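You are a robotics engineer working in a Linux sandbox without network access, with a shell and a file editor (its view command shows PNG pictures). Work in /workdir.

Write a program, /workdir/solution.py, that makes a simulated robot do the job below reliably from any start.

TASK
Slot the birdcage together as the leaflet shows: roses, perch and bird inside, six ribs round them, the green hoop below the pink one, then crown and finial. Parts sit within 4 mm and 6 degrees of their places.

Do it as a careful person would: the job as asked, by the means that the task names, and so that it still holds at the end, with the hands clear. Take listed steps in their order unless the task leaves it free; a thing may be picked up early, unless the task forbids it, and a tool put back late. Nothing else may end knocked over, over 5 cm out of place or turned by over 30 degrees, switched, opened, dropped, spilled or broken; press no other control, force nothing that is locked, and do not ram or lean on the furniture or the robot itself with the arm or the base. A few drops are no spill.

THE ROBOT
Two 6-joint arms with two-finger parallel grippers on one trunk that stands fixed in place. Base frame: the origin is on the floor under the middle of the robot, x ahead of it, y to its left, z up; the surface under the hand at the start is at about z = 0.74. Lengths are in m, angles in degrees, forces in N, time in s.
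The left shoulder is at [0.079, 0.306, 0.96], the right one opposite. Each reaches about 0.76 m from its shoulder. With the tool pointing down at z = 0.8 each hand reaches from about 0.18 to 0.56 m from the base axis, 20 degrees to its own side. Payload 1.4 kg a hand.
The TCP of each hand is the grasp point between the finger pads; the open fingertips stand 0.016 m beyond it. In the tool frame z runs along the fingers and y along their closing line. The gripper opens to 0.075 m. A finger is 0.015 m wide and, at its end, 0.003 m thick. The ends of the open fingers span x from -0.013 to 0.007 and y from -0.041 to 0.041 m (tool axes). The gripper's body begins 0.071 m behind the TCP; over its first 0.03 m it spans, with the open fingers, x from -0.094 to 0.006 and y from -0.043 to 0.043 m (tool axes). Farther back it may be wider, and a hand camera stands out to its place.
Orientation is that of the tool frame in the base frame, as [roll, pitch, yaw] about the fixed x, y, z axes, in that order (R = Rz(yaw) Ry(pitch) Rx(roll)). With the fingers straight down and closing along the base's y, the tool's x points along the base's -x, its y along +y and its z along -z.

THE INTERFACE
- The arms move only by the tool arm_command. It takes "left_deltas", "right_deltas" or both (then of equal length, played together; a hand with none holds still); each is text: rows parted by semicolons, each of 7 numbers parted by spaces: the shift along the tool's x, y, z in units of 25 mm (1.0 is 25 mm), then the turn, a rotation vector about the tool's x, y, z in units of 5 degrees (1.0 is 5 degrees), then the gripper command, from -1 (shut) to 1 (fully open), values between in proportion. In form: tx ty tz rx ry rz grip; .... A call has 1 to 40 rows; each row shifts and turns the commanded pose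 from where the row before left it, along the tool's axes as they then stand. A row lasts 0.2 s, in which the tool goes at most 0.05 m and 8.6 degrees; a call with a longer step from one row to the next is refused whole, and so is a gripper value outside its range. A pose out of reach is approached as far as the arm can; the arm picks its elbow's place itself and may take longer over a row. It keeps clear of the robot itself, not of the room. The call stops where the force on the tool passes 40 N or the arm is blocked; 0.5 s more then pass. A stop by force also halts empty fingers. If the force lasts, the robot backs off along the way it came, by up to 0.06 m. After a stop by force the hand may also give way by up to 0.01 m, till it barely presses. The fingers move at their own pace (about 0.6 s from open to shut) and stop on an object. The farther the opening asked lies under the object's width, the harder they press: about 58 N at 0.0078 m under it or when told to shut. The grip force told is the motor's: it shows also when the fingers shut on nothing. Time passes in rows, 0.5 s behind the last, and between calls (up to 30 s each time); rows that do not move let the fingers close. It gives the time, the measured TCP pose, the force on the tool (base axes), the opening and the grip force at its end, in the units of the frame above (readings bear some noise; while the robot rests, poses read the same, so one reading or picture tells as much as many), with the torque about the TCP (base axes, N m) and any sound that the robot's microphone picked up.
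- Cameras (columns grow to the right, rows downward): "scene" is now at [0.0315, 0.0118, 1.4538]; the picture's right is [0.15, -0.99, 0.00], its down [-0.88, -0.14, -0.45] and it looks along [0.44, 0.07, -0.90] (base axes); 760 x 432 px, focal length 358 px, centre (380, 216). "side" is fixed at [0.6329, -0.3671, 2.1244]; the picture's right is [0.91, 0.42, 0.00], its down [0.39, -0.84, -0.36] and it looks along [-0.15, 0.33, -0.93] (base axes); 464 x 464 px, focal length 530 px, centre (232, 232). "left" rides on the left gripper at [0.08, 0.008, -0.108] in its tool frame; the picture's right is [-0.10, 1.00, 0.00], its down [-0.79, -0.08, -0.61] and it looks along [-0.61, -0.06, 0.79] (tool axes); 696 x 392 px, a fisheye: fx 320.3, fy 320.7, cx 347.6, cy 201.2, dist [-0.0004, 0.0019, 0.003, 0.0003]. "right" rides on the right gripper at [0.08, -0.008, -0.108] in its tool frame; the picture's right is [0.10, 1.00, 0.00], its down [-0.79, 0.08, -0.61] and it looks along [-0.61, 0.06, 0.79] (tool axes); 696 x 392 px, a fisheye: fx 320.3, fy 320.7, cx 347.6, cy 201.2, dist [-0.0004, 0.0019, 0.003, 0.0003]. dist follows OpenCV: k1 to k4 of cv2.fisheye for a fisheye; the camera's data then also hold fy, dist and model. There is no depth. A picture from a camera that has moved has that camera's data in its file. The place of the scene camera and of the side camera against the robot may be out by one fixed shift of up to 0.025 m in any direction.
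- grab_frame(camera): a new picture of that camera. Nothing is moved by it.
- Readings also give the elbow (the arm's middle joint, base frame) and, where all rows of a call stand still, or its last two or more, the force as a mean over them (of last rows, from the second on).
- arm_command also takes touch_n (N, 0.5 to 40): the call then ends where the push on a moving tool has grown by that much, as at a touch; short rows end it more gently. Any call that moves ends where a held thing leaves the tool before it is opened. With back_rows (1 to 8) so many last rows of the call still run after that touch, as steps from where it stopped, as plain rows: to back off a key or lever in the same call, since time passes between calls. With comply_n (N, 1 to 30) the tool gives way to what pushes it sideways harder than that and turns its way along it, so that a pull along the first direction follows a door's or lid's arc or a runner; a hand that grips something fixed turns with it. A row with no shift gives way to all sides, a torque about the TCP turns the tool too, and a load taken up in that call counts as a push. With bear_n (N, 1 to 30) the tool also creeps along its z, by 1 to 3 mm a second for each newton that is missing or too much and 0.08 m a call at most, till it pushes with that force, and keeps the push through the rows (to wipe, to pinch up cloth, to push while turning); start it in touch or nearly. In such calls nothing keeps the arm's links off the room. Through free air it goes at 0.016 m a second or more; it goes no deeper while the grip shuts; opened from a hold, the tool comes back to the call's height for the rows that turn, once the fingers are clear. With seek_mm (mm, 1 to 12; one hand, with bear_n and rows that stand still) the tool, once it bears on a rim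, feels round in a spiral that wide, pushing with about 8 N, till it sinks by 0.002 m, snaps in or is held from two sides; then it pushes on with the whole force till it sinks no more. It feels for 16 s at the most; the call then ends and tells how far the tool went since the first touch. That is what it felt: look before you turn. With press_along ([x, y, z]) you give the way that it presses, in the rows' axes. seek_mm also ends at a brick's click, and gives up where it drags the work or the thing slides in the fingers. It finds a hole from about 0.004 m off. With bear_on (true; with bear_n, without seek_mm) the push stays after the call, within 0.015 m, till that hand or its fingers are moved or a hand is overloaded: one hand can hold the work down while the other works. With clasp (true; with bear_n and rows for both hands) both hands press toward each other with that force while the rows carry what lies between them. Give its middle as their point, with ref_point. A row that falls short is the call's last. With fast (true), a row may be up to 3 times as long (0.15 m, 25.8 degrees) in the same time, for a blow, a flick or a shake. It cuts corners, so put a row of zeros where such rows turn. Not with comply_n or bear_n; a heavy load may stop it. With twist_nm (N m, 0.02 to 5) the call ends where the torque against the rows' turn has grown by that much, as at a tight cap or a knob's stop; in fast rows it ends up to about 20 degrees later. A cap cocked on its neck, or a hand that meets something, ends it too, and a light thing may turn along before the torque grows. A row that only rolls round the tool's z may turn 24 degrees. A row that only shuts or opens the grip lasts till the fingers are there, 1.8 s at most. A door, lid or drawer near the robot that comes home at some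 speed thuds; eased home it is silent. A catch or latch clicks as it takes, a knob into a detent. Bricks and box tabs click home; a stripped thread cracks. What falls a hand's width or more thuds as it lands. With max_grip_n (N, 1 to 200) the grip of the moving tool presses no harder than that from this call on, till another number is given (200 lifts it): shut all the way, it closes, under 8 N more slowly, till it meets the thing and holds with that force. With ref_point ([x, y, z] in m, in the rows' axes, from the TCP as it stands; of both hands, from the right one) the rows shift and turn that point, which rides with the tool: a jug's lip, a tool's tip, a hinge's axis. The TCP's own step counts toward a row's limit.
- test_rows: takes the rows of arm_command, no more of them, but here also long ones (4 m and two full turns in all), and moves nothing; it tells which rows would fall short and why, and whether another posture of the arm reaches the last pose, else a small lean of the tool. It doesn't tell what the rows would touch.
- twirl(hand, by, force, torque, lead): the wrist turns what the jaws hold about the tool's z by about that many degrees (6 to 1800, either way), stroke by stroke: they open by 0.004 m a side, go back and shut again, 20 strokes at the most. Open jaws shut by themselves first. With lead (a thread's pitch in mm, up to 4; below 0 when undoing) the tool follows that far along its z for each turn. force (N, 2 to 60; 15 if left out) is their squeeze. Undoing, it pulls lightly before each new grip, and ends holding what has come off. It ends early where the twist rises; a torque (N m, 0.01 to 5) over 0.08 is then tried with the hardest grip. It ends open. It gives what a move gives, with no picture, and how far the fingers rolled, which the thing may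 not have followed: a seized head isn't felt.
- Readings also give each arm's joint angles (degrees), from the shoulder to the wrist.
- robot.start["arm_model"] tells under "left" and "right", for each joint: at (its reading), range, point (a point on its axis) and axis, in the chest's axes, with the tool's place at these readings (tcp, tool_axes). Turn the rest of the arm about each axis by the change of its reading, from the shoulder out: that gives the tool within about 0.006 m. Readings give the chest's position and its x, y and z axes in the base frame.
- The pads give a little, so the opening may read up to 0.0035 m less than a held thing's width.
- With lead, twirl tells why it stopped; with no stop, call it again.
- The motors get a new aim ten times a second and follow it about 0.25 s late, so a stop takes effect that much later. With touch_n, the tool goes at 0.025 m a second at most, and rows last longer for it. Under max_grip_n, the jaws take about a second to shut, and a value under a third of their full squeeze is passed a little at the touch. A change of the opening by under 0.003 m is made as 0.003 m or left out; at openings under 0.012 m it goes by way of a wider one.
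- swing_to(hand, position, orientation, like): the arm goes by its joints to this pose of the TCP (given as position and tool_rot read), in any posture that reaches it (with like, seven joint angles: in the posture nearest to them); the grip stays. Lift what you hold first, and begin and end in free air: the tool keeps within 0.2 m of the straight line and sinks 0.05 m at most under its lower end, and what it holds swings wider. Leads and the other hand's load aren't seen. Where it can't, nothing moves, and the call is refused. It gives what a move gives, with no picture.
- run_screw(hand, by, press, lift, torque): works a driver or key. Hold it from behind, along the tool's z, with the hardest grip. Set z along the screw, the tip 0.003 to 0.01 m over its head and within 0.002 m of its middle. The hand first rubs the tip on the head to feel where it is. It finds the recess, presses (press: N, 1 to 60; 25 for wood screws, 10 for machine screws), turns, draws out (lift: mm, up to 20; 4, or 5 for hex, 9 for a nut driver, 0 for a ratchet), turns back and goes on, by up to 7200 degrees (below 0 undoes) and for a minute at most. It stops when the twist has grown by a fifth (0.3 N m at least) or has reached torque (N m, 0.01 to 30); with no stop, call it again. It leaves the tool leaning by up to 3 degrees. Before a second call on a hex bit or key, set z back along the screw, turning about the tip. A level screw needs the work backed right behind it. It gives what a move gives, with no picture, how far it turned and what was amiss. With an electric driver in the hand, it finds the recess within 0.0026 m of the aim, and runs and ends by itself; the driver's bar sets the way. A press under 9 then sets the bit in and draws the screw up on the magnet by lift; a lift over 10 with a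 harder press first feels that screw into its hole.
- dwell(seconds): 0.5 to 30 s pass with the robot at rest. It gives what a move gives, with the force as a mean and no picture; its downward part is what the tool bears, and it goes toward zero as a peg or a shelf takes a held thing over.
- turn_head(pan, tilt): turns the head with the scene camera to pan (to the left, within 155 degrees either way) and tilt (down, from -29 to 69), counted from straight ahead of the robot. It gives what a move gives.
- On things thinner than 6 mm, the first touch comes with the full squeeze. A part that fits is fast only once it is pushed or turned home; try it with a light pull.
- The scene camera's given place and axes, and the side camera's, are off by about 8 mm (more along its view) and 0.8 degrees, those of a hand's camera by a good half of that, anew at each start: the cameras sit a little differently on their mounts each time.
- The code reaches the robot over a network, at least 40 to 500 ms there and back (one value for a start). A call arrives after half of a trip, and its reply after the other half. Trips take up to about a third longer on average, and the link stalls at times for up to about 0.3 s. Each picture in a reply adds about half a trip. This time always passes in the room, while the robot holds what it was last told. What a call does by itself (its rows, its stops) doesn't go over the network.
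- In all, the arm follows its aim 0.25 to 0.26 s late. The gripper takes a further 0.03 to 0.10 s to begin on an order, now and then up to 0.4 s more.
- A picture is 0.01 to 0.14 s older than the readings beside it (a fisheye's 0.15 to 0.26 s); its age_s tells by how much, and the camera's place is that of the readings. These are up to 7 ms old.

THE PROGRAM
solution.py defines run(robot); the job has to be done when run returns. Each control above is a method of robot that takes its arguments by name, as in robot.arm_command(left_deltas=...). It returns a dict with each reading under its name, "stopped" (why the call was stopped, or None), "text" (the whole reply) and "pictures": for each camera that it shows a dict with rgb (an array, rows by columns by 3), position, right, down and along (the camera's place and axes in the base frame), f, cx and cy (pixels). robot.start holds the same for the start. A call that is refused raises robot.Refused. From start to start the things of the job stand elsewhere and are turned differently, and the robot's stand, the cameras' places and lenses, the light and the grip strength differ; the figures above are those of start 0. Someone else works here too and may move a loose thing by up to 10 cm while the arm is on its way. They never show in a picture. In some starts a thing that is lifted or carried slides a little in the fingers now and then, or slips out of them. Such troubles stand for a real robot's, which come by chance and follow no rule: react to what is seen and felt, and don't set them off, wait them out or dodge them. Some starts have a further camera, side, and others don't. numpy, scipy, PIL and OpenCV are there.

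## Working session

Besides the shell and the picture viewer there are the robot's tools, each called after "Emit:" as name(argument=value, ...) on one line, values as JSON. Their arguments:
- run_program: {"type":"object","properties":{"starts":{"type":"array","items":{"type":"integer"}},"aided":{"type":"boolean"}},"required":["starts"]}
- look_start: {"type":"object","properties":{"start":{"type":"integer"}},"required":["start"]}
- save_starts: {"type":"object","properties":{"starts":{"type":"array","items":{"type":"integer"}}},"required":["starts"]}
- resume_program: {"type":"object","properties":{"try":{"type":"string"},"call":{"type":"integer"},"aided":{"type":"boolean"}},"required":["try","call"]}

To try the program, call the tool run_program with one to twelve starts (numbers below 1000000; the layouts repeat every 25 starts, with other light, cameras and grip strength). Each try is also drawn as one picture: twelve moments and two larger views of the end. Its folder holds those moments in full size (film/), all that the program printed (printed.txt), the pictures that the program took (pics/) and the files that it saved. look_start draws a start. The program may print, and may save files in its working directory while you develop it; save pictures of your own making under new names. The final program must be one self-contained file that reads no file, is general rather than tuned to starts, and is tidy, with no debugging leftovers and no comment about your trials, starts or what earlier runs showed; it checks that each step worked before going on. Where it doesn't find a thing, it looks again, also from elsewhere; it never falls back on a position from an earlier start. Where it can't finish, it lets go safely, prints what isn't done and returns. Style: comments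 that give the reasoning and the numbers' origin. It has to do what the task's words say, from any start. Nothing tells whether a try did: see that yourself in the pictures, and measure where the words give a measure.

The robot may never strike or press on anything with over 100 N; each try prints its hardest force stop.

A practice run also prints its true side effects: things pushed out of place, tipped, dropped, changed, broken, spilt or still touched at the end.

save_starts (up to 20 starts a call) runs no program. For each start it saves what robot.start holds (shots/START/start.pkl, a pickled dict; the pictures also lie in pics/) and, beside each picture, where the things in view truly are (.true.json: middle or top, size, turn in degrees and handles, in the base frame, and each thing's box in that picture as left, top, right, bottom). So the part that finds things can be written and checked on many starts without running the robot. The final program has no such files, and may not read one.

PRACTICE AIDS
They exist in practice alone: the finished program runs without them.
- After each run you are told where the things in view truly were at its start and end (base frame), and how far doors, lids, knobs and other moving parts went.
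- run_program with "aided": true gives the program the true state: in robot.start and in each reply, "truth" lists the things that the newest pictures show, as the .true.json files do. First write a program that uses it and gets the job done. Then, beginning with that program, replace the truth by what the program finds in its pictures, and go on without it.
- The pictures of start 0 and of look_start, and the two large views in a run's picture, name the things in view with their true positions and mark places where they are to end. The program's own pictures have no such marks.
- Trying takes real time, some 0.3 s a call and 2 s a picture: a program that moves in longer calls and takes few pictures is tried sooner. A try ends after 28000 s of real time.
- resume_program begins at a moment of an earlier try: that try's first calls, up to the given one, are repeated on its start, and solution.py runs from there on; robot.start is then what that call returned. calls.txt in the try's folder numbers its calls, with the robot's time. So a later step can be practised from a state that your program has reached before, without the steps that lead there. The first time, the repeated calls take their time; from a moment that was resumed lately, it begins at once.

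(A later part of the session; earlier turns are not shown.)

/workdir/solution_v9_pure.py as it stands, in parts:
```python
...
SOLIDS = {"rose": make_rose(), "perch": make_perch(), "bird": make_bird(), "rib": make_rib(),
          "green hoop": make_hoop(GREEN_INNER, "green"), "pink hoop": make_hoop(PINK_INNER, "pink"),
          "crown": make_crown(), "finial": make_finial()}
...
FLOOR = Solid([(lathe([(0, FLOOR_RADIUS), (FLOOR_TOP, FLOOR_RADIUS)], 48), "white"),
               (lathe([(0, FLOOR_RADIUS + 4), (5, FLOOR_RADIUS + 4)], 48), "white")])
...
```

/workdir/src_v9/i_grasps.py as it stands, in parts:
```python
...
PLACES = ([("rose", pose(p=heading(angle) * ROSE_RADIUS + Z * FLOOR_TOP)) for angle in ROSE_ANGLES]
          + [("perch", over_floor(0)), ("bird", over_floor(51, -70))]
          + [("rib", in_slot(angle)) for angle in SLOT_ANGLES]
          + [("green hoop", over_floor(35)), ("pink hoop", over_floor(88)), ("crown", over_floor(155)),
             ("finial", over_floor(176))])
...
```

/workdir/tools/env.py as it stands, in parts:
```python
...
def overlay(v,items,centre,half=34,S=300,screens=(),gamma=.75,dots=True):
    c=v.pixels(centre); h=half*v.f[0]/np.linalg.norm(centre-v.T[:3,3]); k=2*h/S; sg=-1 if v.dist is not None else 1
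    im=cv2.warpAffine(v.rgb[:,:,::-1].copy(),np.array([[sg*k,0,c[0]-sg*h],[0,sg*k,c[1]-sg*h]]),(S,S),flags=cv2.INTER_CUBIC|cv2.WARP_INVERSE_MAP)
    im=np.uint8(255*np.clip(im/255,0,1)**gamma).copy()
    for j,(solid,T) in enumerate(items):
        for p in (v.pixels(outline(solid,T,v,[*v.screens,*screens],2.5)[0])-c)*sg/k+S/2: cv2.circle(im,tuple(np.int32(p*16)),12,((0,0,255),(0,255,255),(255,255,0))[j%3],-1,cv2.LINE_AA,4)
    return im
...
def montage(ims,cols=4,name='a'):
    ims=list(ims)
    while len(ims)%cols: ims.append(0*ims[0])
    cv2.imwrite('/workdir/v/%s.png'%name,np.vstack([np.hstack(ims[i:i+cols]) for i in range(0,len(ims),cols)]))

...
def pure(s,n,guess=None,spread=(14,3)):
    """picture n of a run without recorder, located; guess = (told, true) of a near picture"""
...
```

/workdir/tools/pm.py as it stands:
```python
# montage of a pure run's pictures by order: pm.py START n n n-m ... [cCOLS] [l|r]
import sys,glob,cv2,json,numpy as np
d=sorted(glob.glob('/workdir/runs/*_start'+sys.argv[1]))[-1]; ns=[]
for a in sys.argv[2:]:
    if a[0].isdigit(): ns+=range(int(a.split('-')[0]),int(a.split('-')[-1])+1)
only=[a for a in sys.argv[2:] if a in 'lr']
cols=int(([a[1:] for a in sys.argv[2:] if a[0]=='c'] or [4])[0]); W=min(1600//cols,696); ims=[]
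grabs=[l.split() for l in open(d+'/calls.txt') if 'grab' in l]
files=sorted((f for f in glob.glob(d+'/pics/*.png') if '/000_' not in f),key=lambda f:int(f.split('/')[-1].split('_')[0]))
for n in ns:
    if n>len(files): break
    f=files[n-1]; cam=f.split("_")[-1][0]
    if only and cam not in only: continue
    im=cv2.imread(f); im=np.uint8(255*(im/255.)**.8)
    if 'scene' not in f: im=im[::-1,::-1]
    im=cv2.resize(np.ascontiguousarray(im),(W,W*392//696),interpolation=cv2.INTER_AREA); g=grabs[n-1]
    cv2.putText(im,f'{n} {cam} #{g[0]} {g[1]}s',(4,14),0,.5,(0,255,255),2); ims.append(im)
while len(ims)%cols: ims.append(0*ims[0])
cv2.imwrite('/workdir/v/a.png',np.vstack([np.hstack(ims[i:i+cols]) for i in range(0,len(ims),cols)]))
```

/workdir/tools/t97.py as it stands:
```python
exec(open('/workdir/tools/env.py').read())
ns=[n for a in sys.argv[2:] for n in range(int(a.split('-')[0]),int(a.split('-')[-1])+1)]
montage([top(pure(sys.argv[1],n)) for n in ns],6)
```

View /workdir/v/a.png

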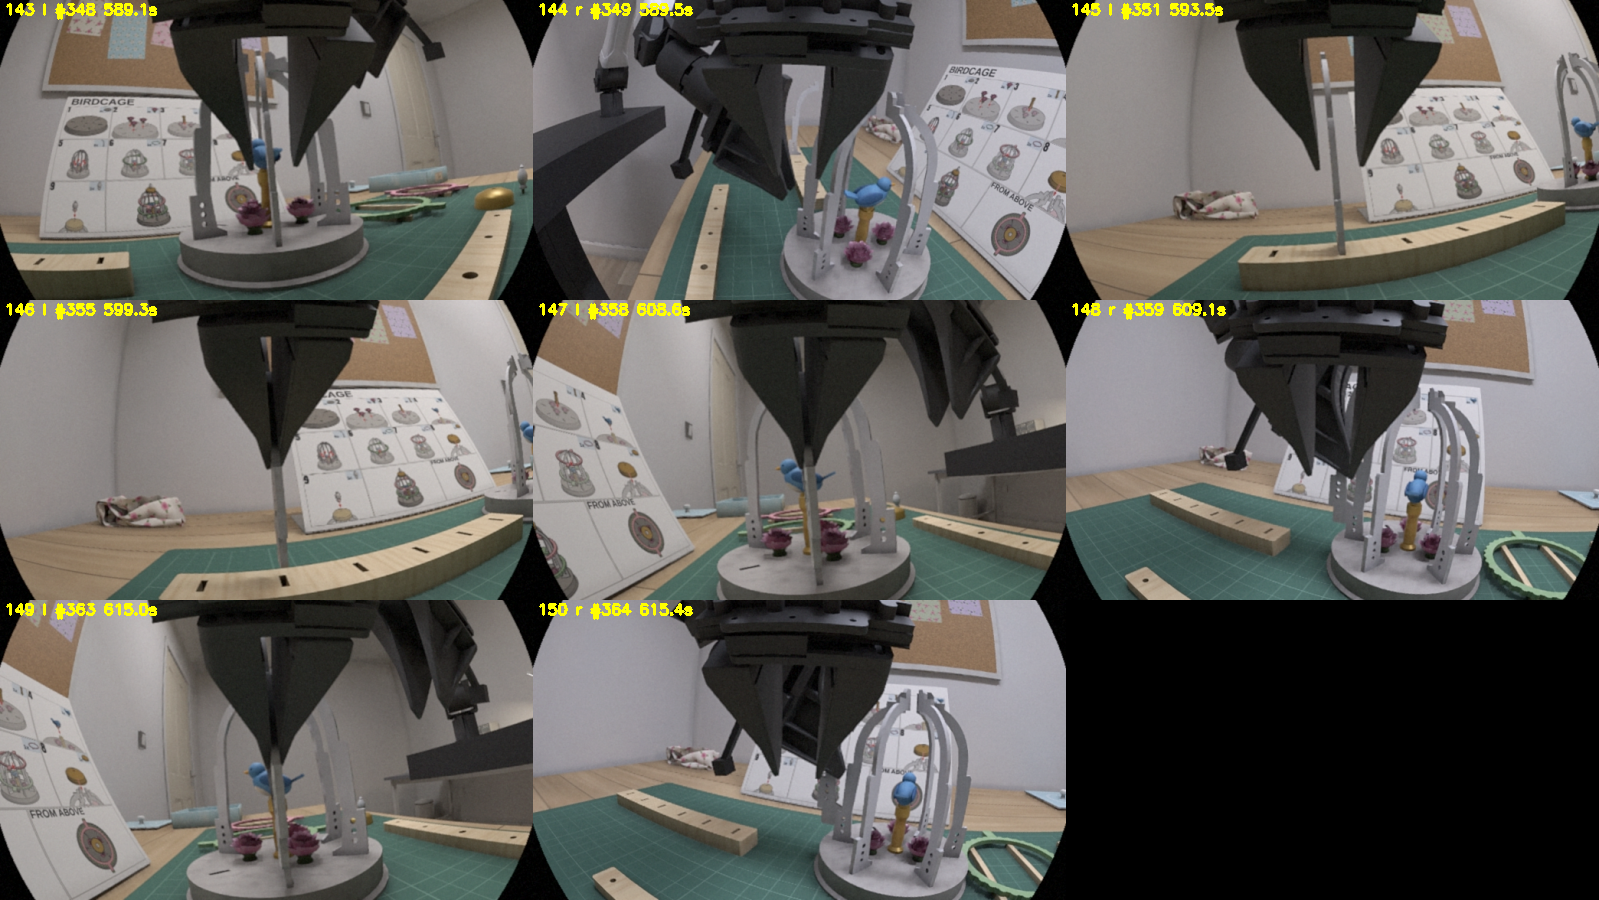

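```bash
cd /workdir; export OMP_NUM_THREADS=1 OPENBLAS_NUM_THREADS=1; sed -n 70,203p src/i_grasps.py | grep -n -A32 "^PLACES\|^STAND_OFF\|^ENTRY" | head -90
cat > tools/t98.py <<'E'
exec(open('/workdir/tools/env.py').read())
ims=[]
for a in sys.argv[1:]:
    s,ns=a.split(':')
    for n in ns.split(','):
        v=pure(s,int(n)); items=[(FLOOR,np.eye(4))]+[(SOLIDS[k],T) for k,T in PLACES[:10]]
        im=overlay(v,items,np.array([0,0,70.]),130,390); cv2.putText(im,'%s: %s %s %.0fs %.2f'%(s,n,v.hand,v.time,v.support),(3,13),0,.5,(0,255,255),1); ims.append(im)
montage(ims,4)
E
python tools/t98.py 74:144,145,146,148 83:162,163,164,166; python tools/pm.py 104 150-197 c8; cp v/a.png v/b.png;  python tools/t98.py 74:144,145,146,148 83:162,163,164,166
```

```text
48:PLACES = ([("rose", pose(p=heading(angle) * ROSE_RADIUS + Z * FLOOR_TOP)) for angle in ROSE_ANGLES]
49-          + [("perch", over_floor(0)), ("bird", over_floor(51, -70))]
50-          + [("rib", in_slot(angle)) for angle in SLOT_ANGLES]
51-          + [("green hoop", over_floor(35)), ("pink hoop", over_floor(88)), ("crown", over_floor(155)),
52-             ("finial", over_floor(176))])
53-IN_RACK = [pose(turn(Z * 180), [-14.3, 145 + 46 * k, RACK_TOP]) for k in range(6)]
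54-ON_RAILS = {"green hoop": pose(p=[10, -187, 8]), "pink hoop": pose(p=[10, -366, 8])}
55-
56-
57-def first_place(kind):
58-    return [name for name, _ in PLACES].index(kind)
59-
60-
61-# How far above its place a part first has to fit (a peg's length; for the green hoop the upper ledge, for the pink one
62-# where the ribs' arcs begin), and how far above it the part is free to move sideways.
63:ENTRY = {"rose": 8, "perch": 10, "bird": 8, "rib": 18, "green hoop": 52, "pink hoop": 24, "crown": 10, "finial": 8}
64-FREE = {"rose": 20, "perch": 22, "bird": 18, "rib": 28, "green hoop": 145, "pink hoop": 93, "crown": 22, "finial": 18}
65-# The place whose part bears a kind, where that part has play in its own seat; and the place that, once filled, shuts it in.
66-BEARER = {"bird": 3, "finial": 13}
67-SHUT_IN_BY = {"rose": 8, "perch": 4, "bird": 8, "rib": 11, "green hoop": 12, "pink hoop": 13, "crown": 14}
68:STAND_OFF = 35          # the hand comes in, and backs off, by this much
69-
70-# away is the direction from the tool's pose to its stand-off: back along the fingers, or else straight up.
71-Stance = collections.namedtuple("Stance", "cost hand grasp tool opening away")
72-
73-
74-def moved(poses, by):
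75-    poses = np.array(poses)
76-    poses[..., :3, 3] += by
77-    return poses
78-
79-
80-def backed(poses):
81-    return moved(poses, -STAND_OFF * poses[..., :3, 2])
82-
83-
84-def stand_off(stance):
85-    return shifted(stance.tool, STAND_OFF * stance.away)
86-
87-
88-def stances(room, hand, kind, T, lift, grasps, margin=1.0, turns=None):
89-    """The ways in which a hand can hold a part that is at T, open there, back off, and go up by lift; best first.
90-
91-    Plans are made with a margin of 1; less is asked of a hold that is already taken, or where there is no other way.
92-    turns are further poses of the part, relative to T, that will do as well."""
93-    if not grasps:
94-        return []
95-    tools = (T @ (twins(kind) if turns is None else turns))[:, None] @ np.array([g.G for g in grasps])
96-    which, tools = np.tile(np.arange(len(grasps)), len(tools)), tools.reshape(-1, 4, 4)
97-    reach = np.minimum(*(joints_for(hand, room.board @ poses)[1] for poses in (tools, moved(tools, Z * lift))))
98-    left = reach > 7 * margin
99-    left[left] = room.roughly_clear(tools[left], 2 * margin)
100-    widths, itself, found = np.array([g.width for g in grasps])[which], cKDTree(carry(T, SOLIDS[kind].skin())), []
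```

View /workdir/v/a.png

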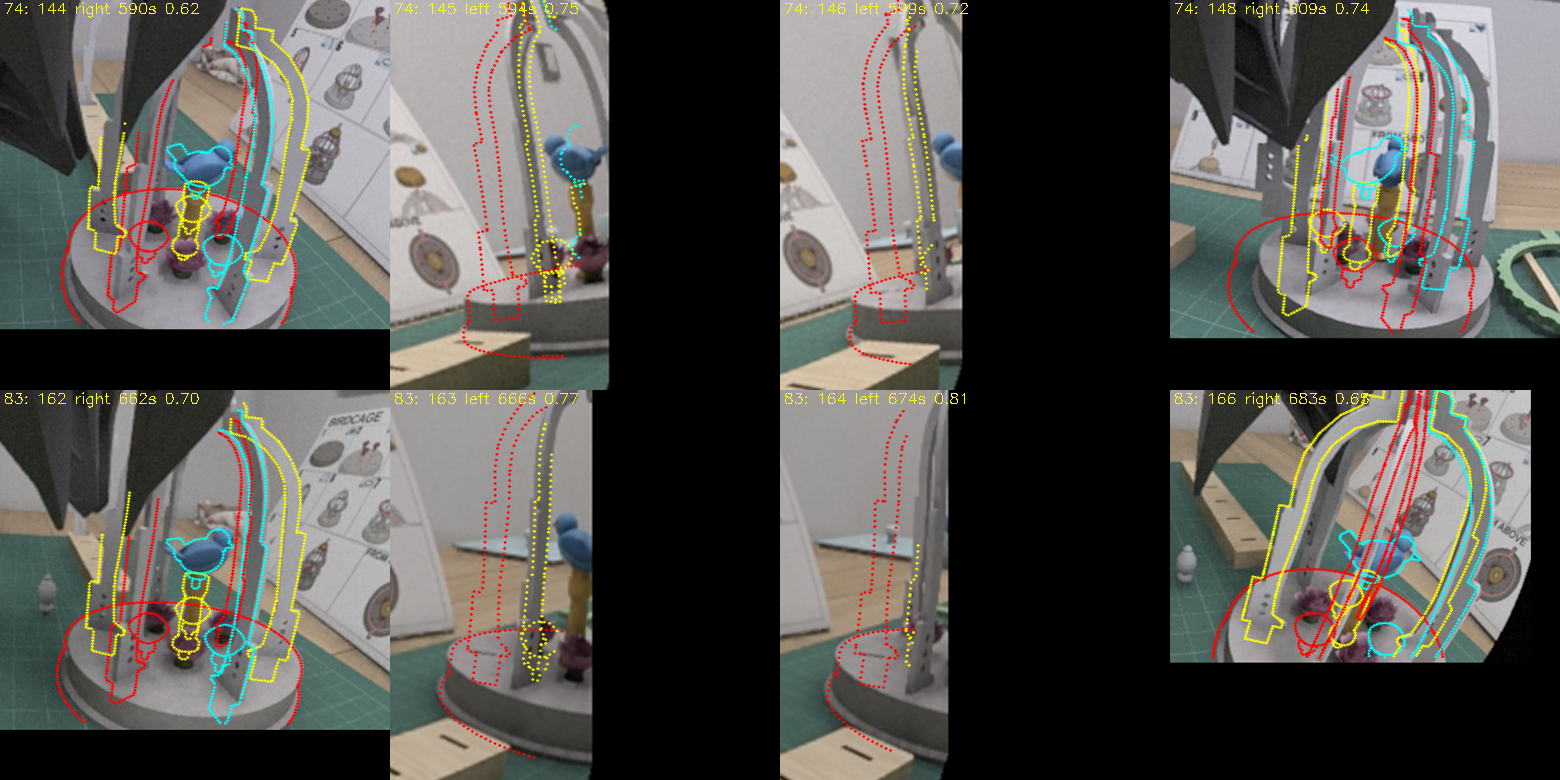

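View /workdir/v/b.png

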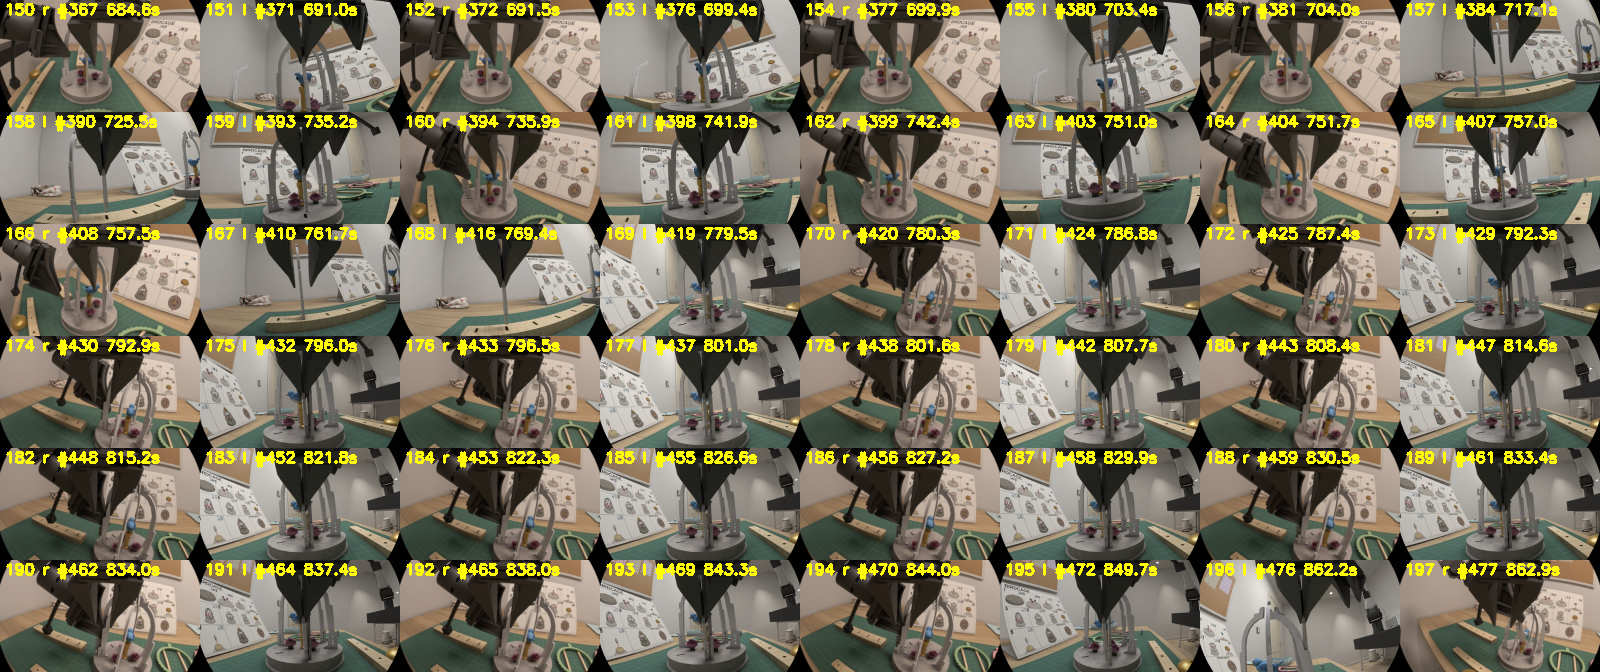

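```bash
cd /workdir; export OMP_NUM_THREADS=1 OPENBLAS_NUM_THREADS=1; grep -n "ROSE_ANGLES\|ROSE_RADIUS\|SLOT_ANGLES" src/c_board.py src/e_shapes.py src/i_grasps.py; sed -n 105,125p src/i_grasps.py; python tools/t97.py 74 6 12 20 28 36 44 52 60 70 80 90 100 110 120 126 132 138 142
```

```text
src/c_board.py:12:ROSE_RADIUS, SLOT_RADIUS = 29, 58         # from the floor's middle to the roses' holes and the ribs' slots
src/c_board.py:13:ROSE_ANGLES, SLOT_ANGLES = (60, -60, 180), (30, -30, -90, -150, 150, 90)
src/i_grasps.py:117:PLACES = ([("rose", pose(p=heading(angle) * ROSE_RADIUS + Z * FLOOR_TOP)) for angle in ROSE_ANGLES]
src/i_grasps.py:119:          + [("rib", in_slot(angle)) for angle in SLOT_ANGLES]


def in_slot(angle):
    return pose(turn(Z * angle), heading(angle) * SLOT_RADIUS + Z * FLOOR_TOP)


def over_floor(height, yaw=0.0):
    return pose(turn(Z * yaw), Z * (FLOOR_TOP + height))


# The leaflet's order. The far ribs go in first, while the near side is still open to reach through. The hoops lie on
# the ribs' two ledges with their tabs front and back, the crown on the ribs' shoulders; the bird looks to the right.
PLACES = ([("rose", pose(p=heading(angle) * ROSE_RADIUS + Z * FLOOR_TOP)) for angle in ROSE_ANGLES]
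          + [("perch", over_floor(0)), ("bird", over_floor(51, -70))]
          + [("rib", in_slot(angle)) for angle in SLOT_ANGLES]
          + [("green hoop", over_floor(35)), ("pink hoop", over_floor(88)), ("crown", over_floor(155)),
             ("finial", over_floor(176))])
IN_RACK = [pose(turn(Z * 180), [-14.3, 145 + 46 * k, RACK_TOP]) for k in range(6)]
ON_RAILS = {"green hoop": pose(p=[10, -187, 8]), "pink hoop": pose(p=[10, -366, 8])}
```

View /workdir/v/a.png

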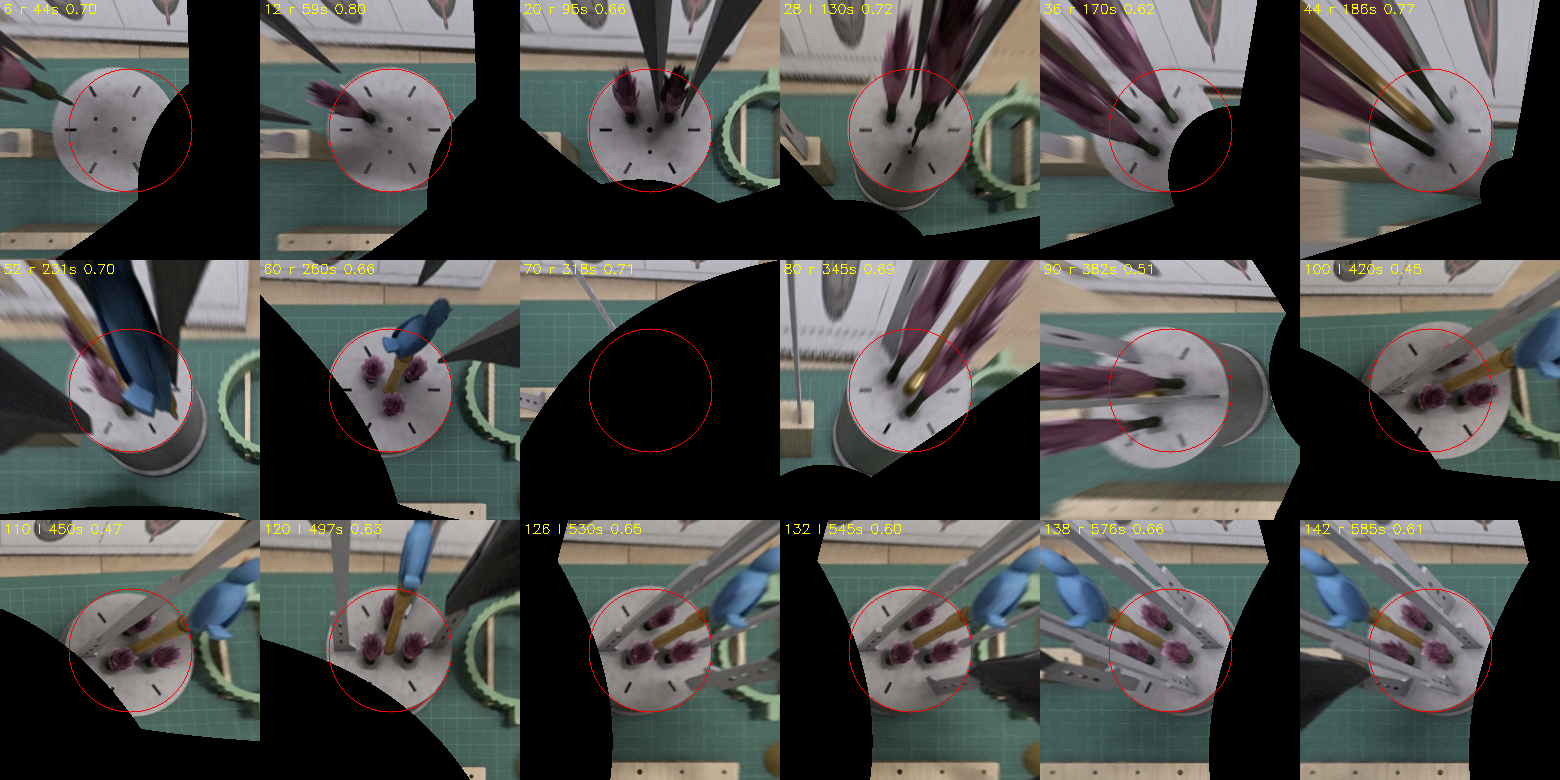

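```bash
cd /workdir; export OMP_NUM_THREADS=1 OPENBLAS_NUM_THREADS=1; python tools/pm.py 74 85-104 c4
```

```text
(no output)
```

View /workdir/v/a.png

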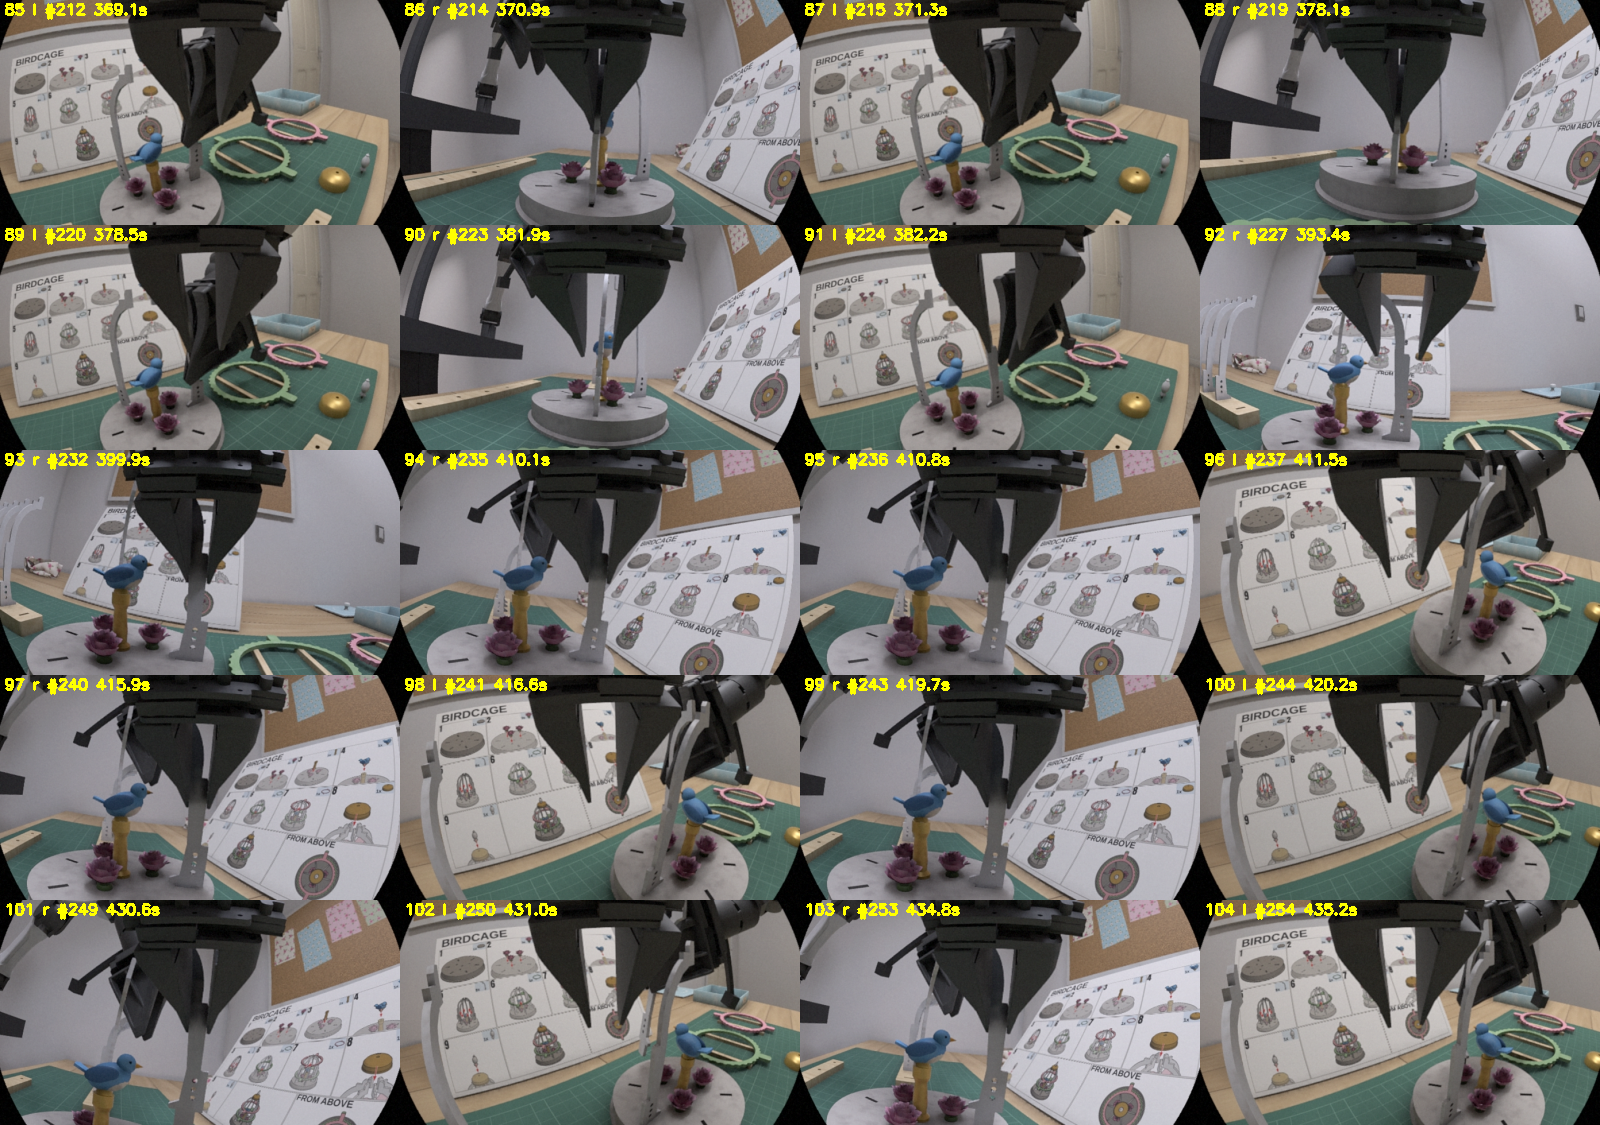

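```bash
cd /workdir; export OMP_NUM_THREADS=1 OPENBLAS_NUM_THREADS=1; python tools/pm.py 74 92 93 94 96 99 101 c2; awk '$2>380 && $2<436' runs/024_start74/calls.txt | tr '\n' ';'; cp v/a.png v/b.png; python tools/pm.py 83 84-131 c8
```

```text
221 380.2 s arm_command;222 381.7 s arm_command;223 381.9 s grab_frame;224 382.2 s grab_frame;225 387.6 s arm_command;226 393.2 s arm_command;227 393.4 s grab_frame;228 394.8 s arm_command;229 397.1 s arm_command;230 398.2 s arm_command;231 399.7 s arm_command;232 399.9 s grab_frame;233 405.5 s arm_command;234 409.9 s arm_command;235 410.1 s grab_frame;236 410.8 s grab_frame;237 411.5 s grab_frame;238 414.8 s arm_command;239 415.7 s arm_command;240 415.9 s grab_frame;241 416.6 s grab_frame;242 419.6 s arm_command;243 419.7 s grab_frame;244 420.2 s grab_frame;245 425.4 s arm_command;246 426.7 s arm_command;247 428.9 s arm_command;248 430.4 s arm_command;249 430.6 s grab_frame;250 431.0 s grab_frame;251 433.8 s arm_command;252 434.6 s arm_command;253 434.8 s grab_frame;254 435.2 s grab_frame;
```

View /workdir/v/b.png

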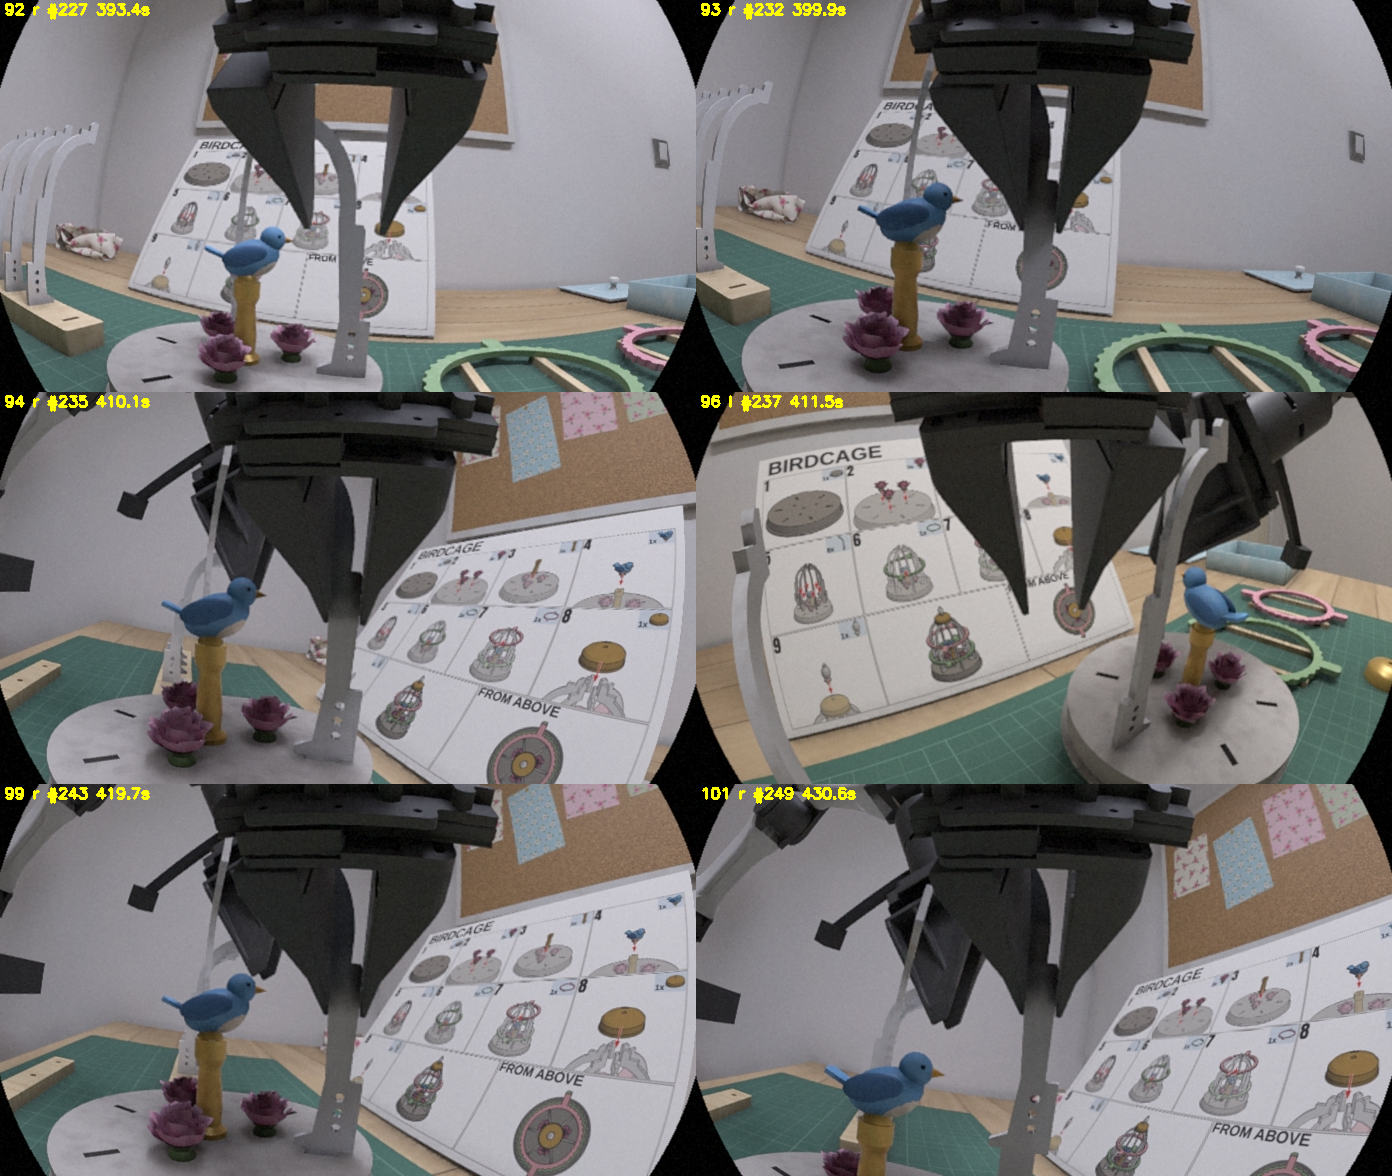

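View /workdir/v/a.png

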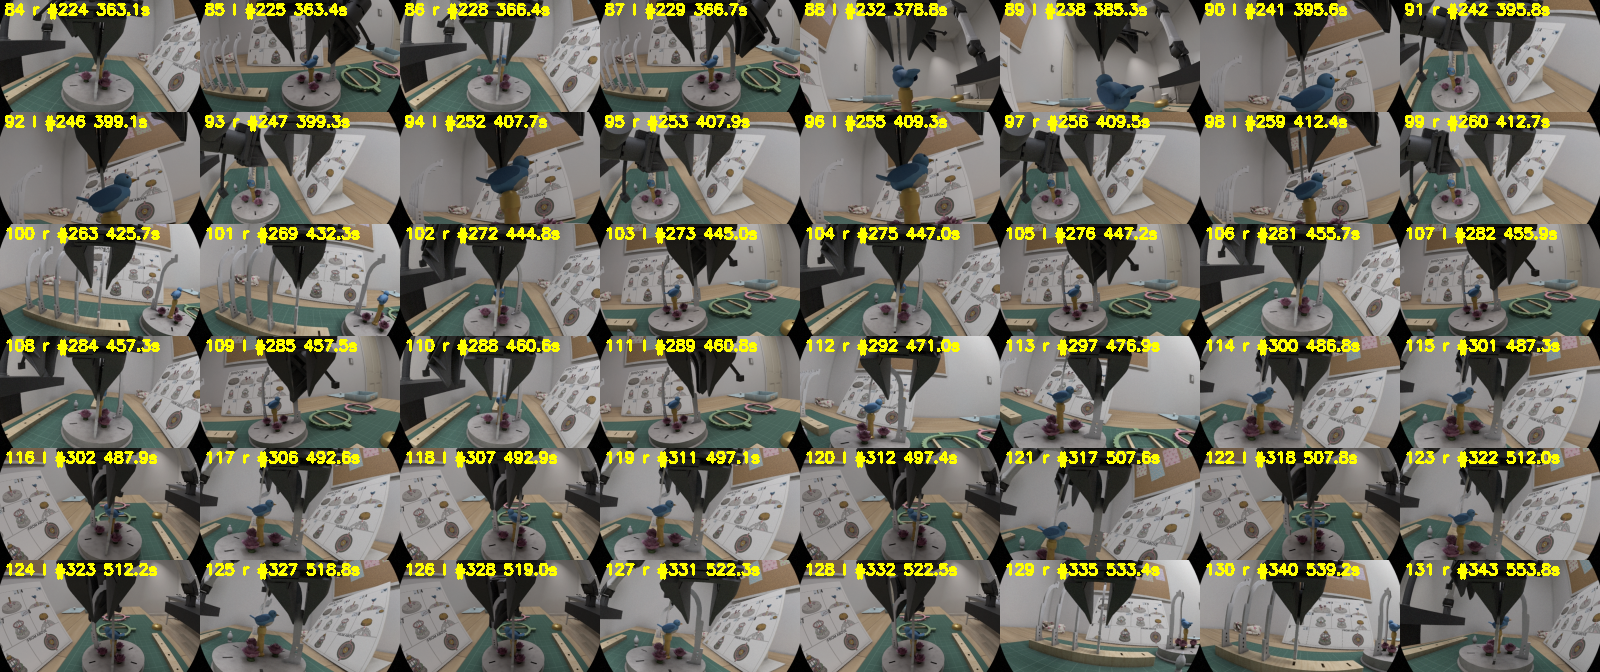

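```bash
cd /workdir; export OMP_NUM_THREADS=1 OPENBLAS_NUM_THREADS=1
python tools/pm.py 104 96-135 c8; cp v/a.png v/b.png; python tools/pm.py 90 76-123 c8;  cp v/a.png v/c.png; python tools/pm.py 85 76-123 c8; diff src_v7/l_job.py src/l_job.py | head -150 | grep -n -i "close_on\|shift\|force" | head -20
```

```text
32:>             jump = pose(p=floor_shift(views, self.rig.floor))
63:<             rig.shift(hand, -Z * (rig.tool(hand)[2, 3] - tool[2, 3] + 2.5), pace=3, pressing=True)
70:>             rig.shift(hand, -Z * max(9 - depth, 0), pace=3, pressing=True)
74:<         found = next(filter(None, (either_hand(room, part.kind, shifted(part.T, Z * up), PICK_LIFT, GRASPS[part.kind], margin)
79:>         found = next(filter(None, (either_hand(room, part.kind, shifted(part.T, Z * up), PICK_LIFT, grasps(part.kind), margin)
92:>                 part.T = shifted(T, -Z * max((points[:, 2] - support_under(points)).min(), 0))
101:<             self.rig.shift(hand, -Z * self.hold.part.T[2, 3], pace=5, touch_n=TOUCH / 2, pressing=True)
103:>                 self.rig.shift(hand, -Z * self.hold.part.T[2, 3], pace=5, touch_n=TOUCH / 2, pressing=True)
```

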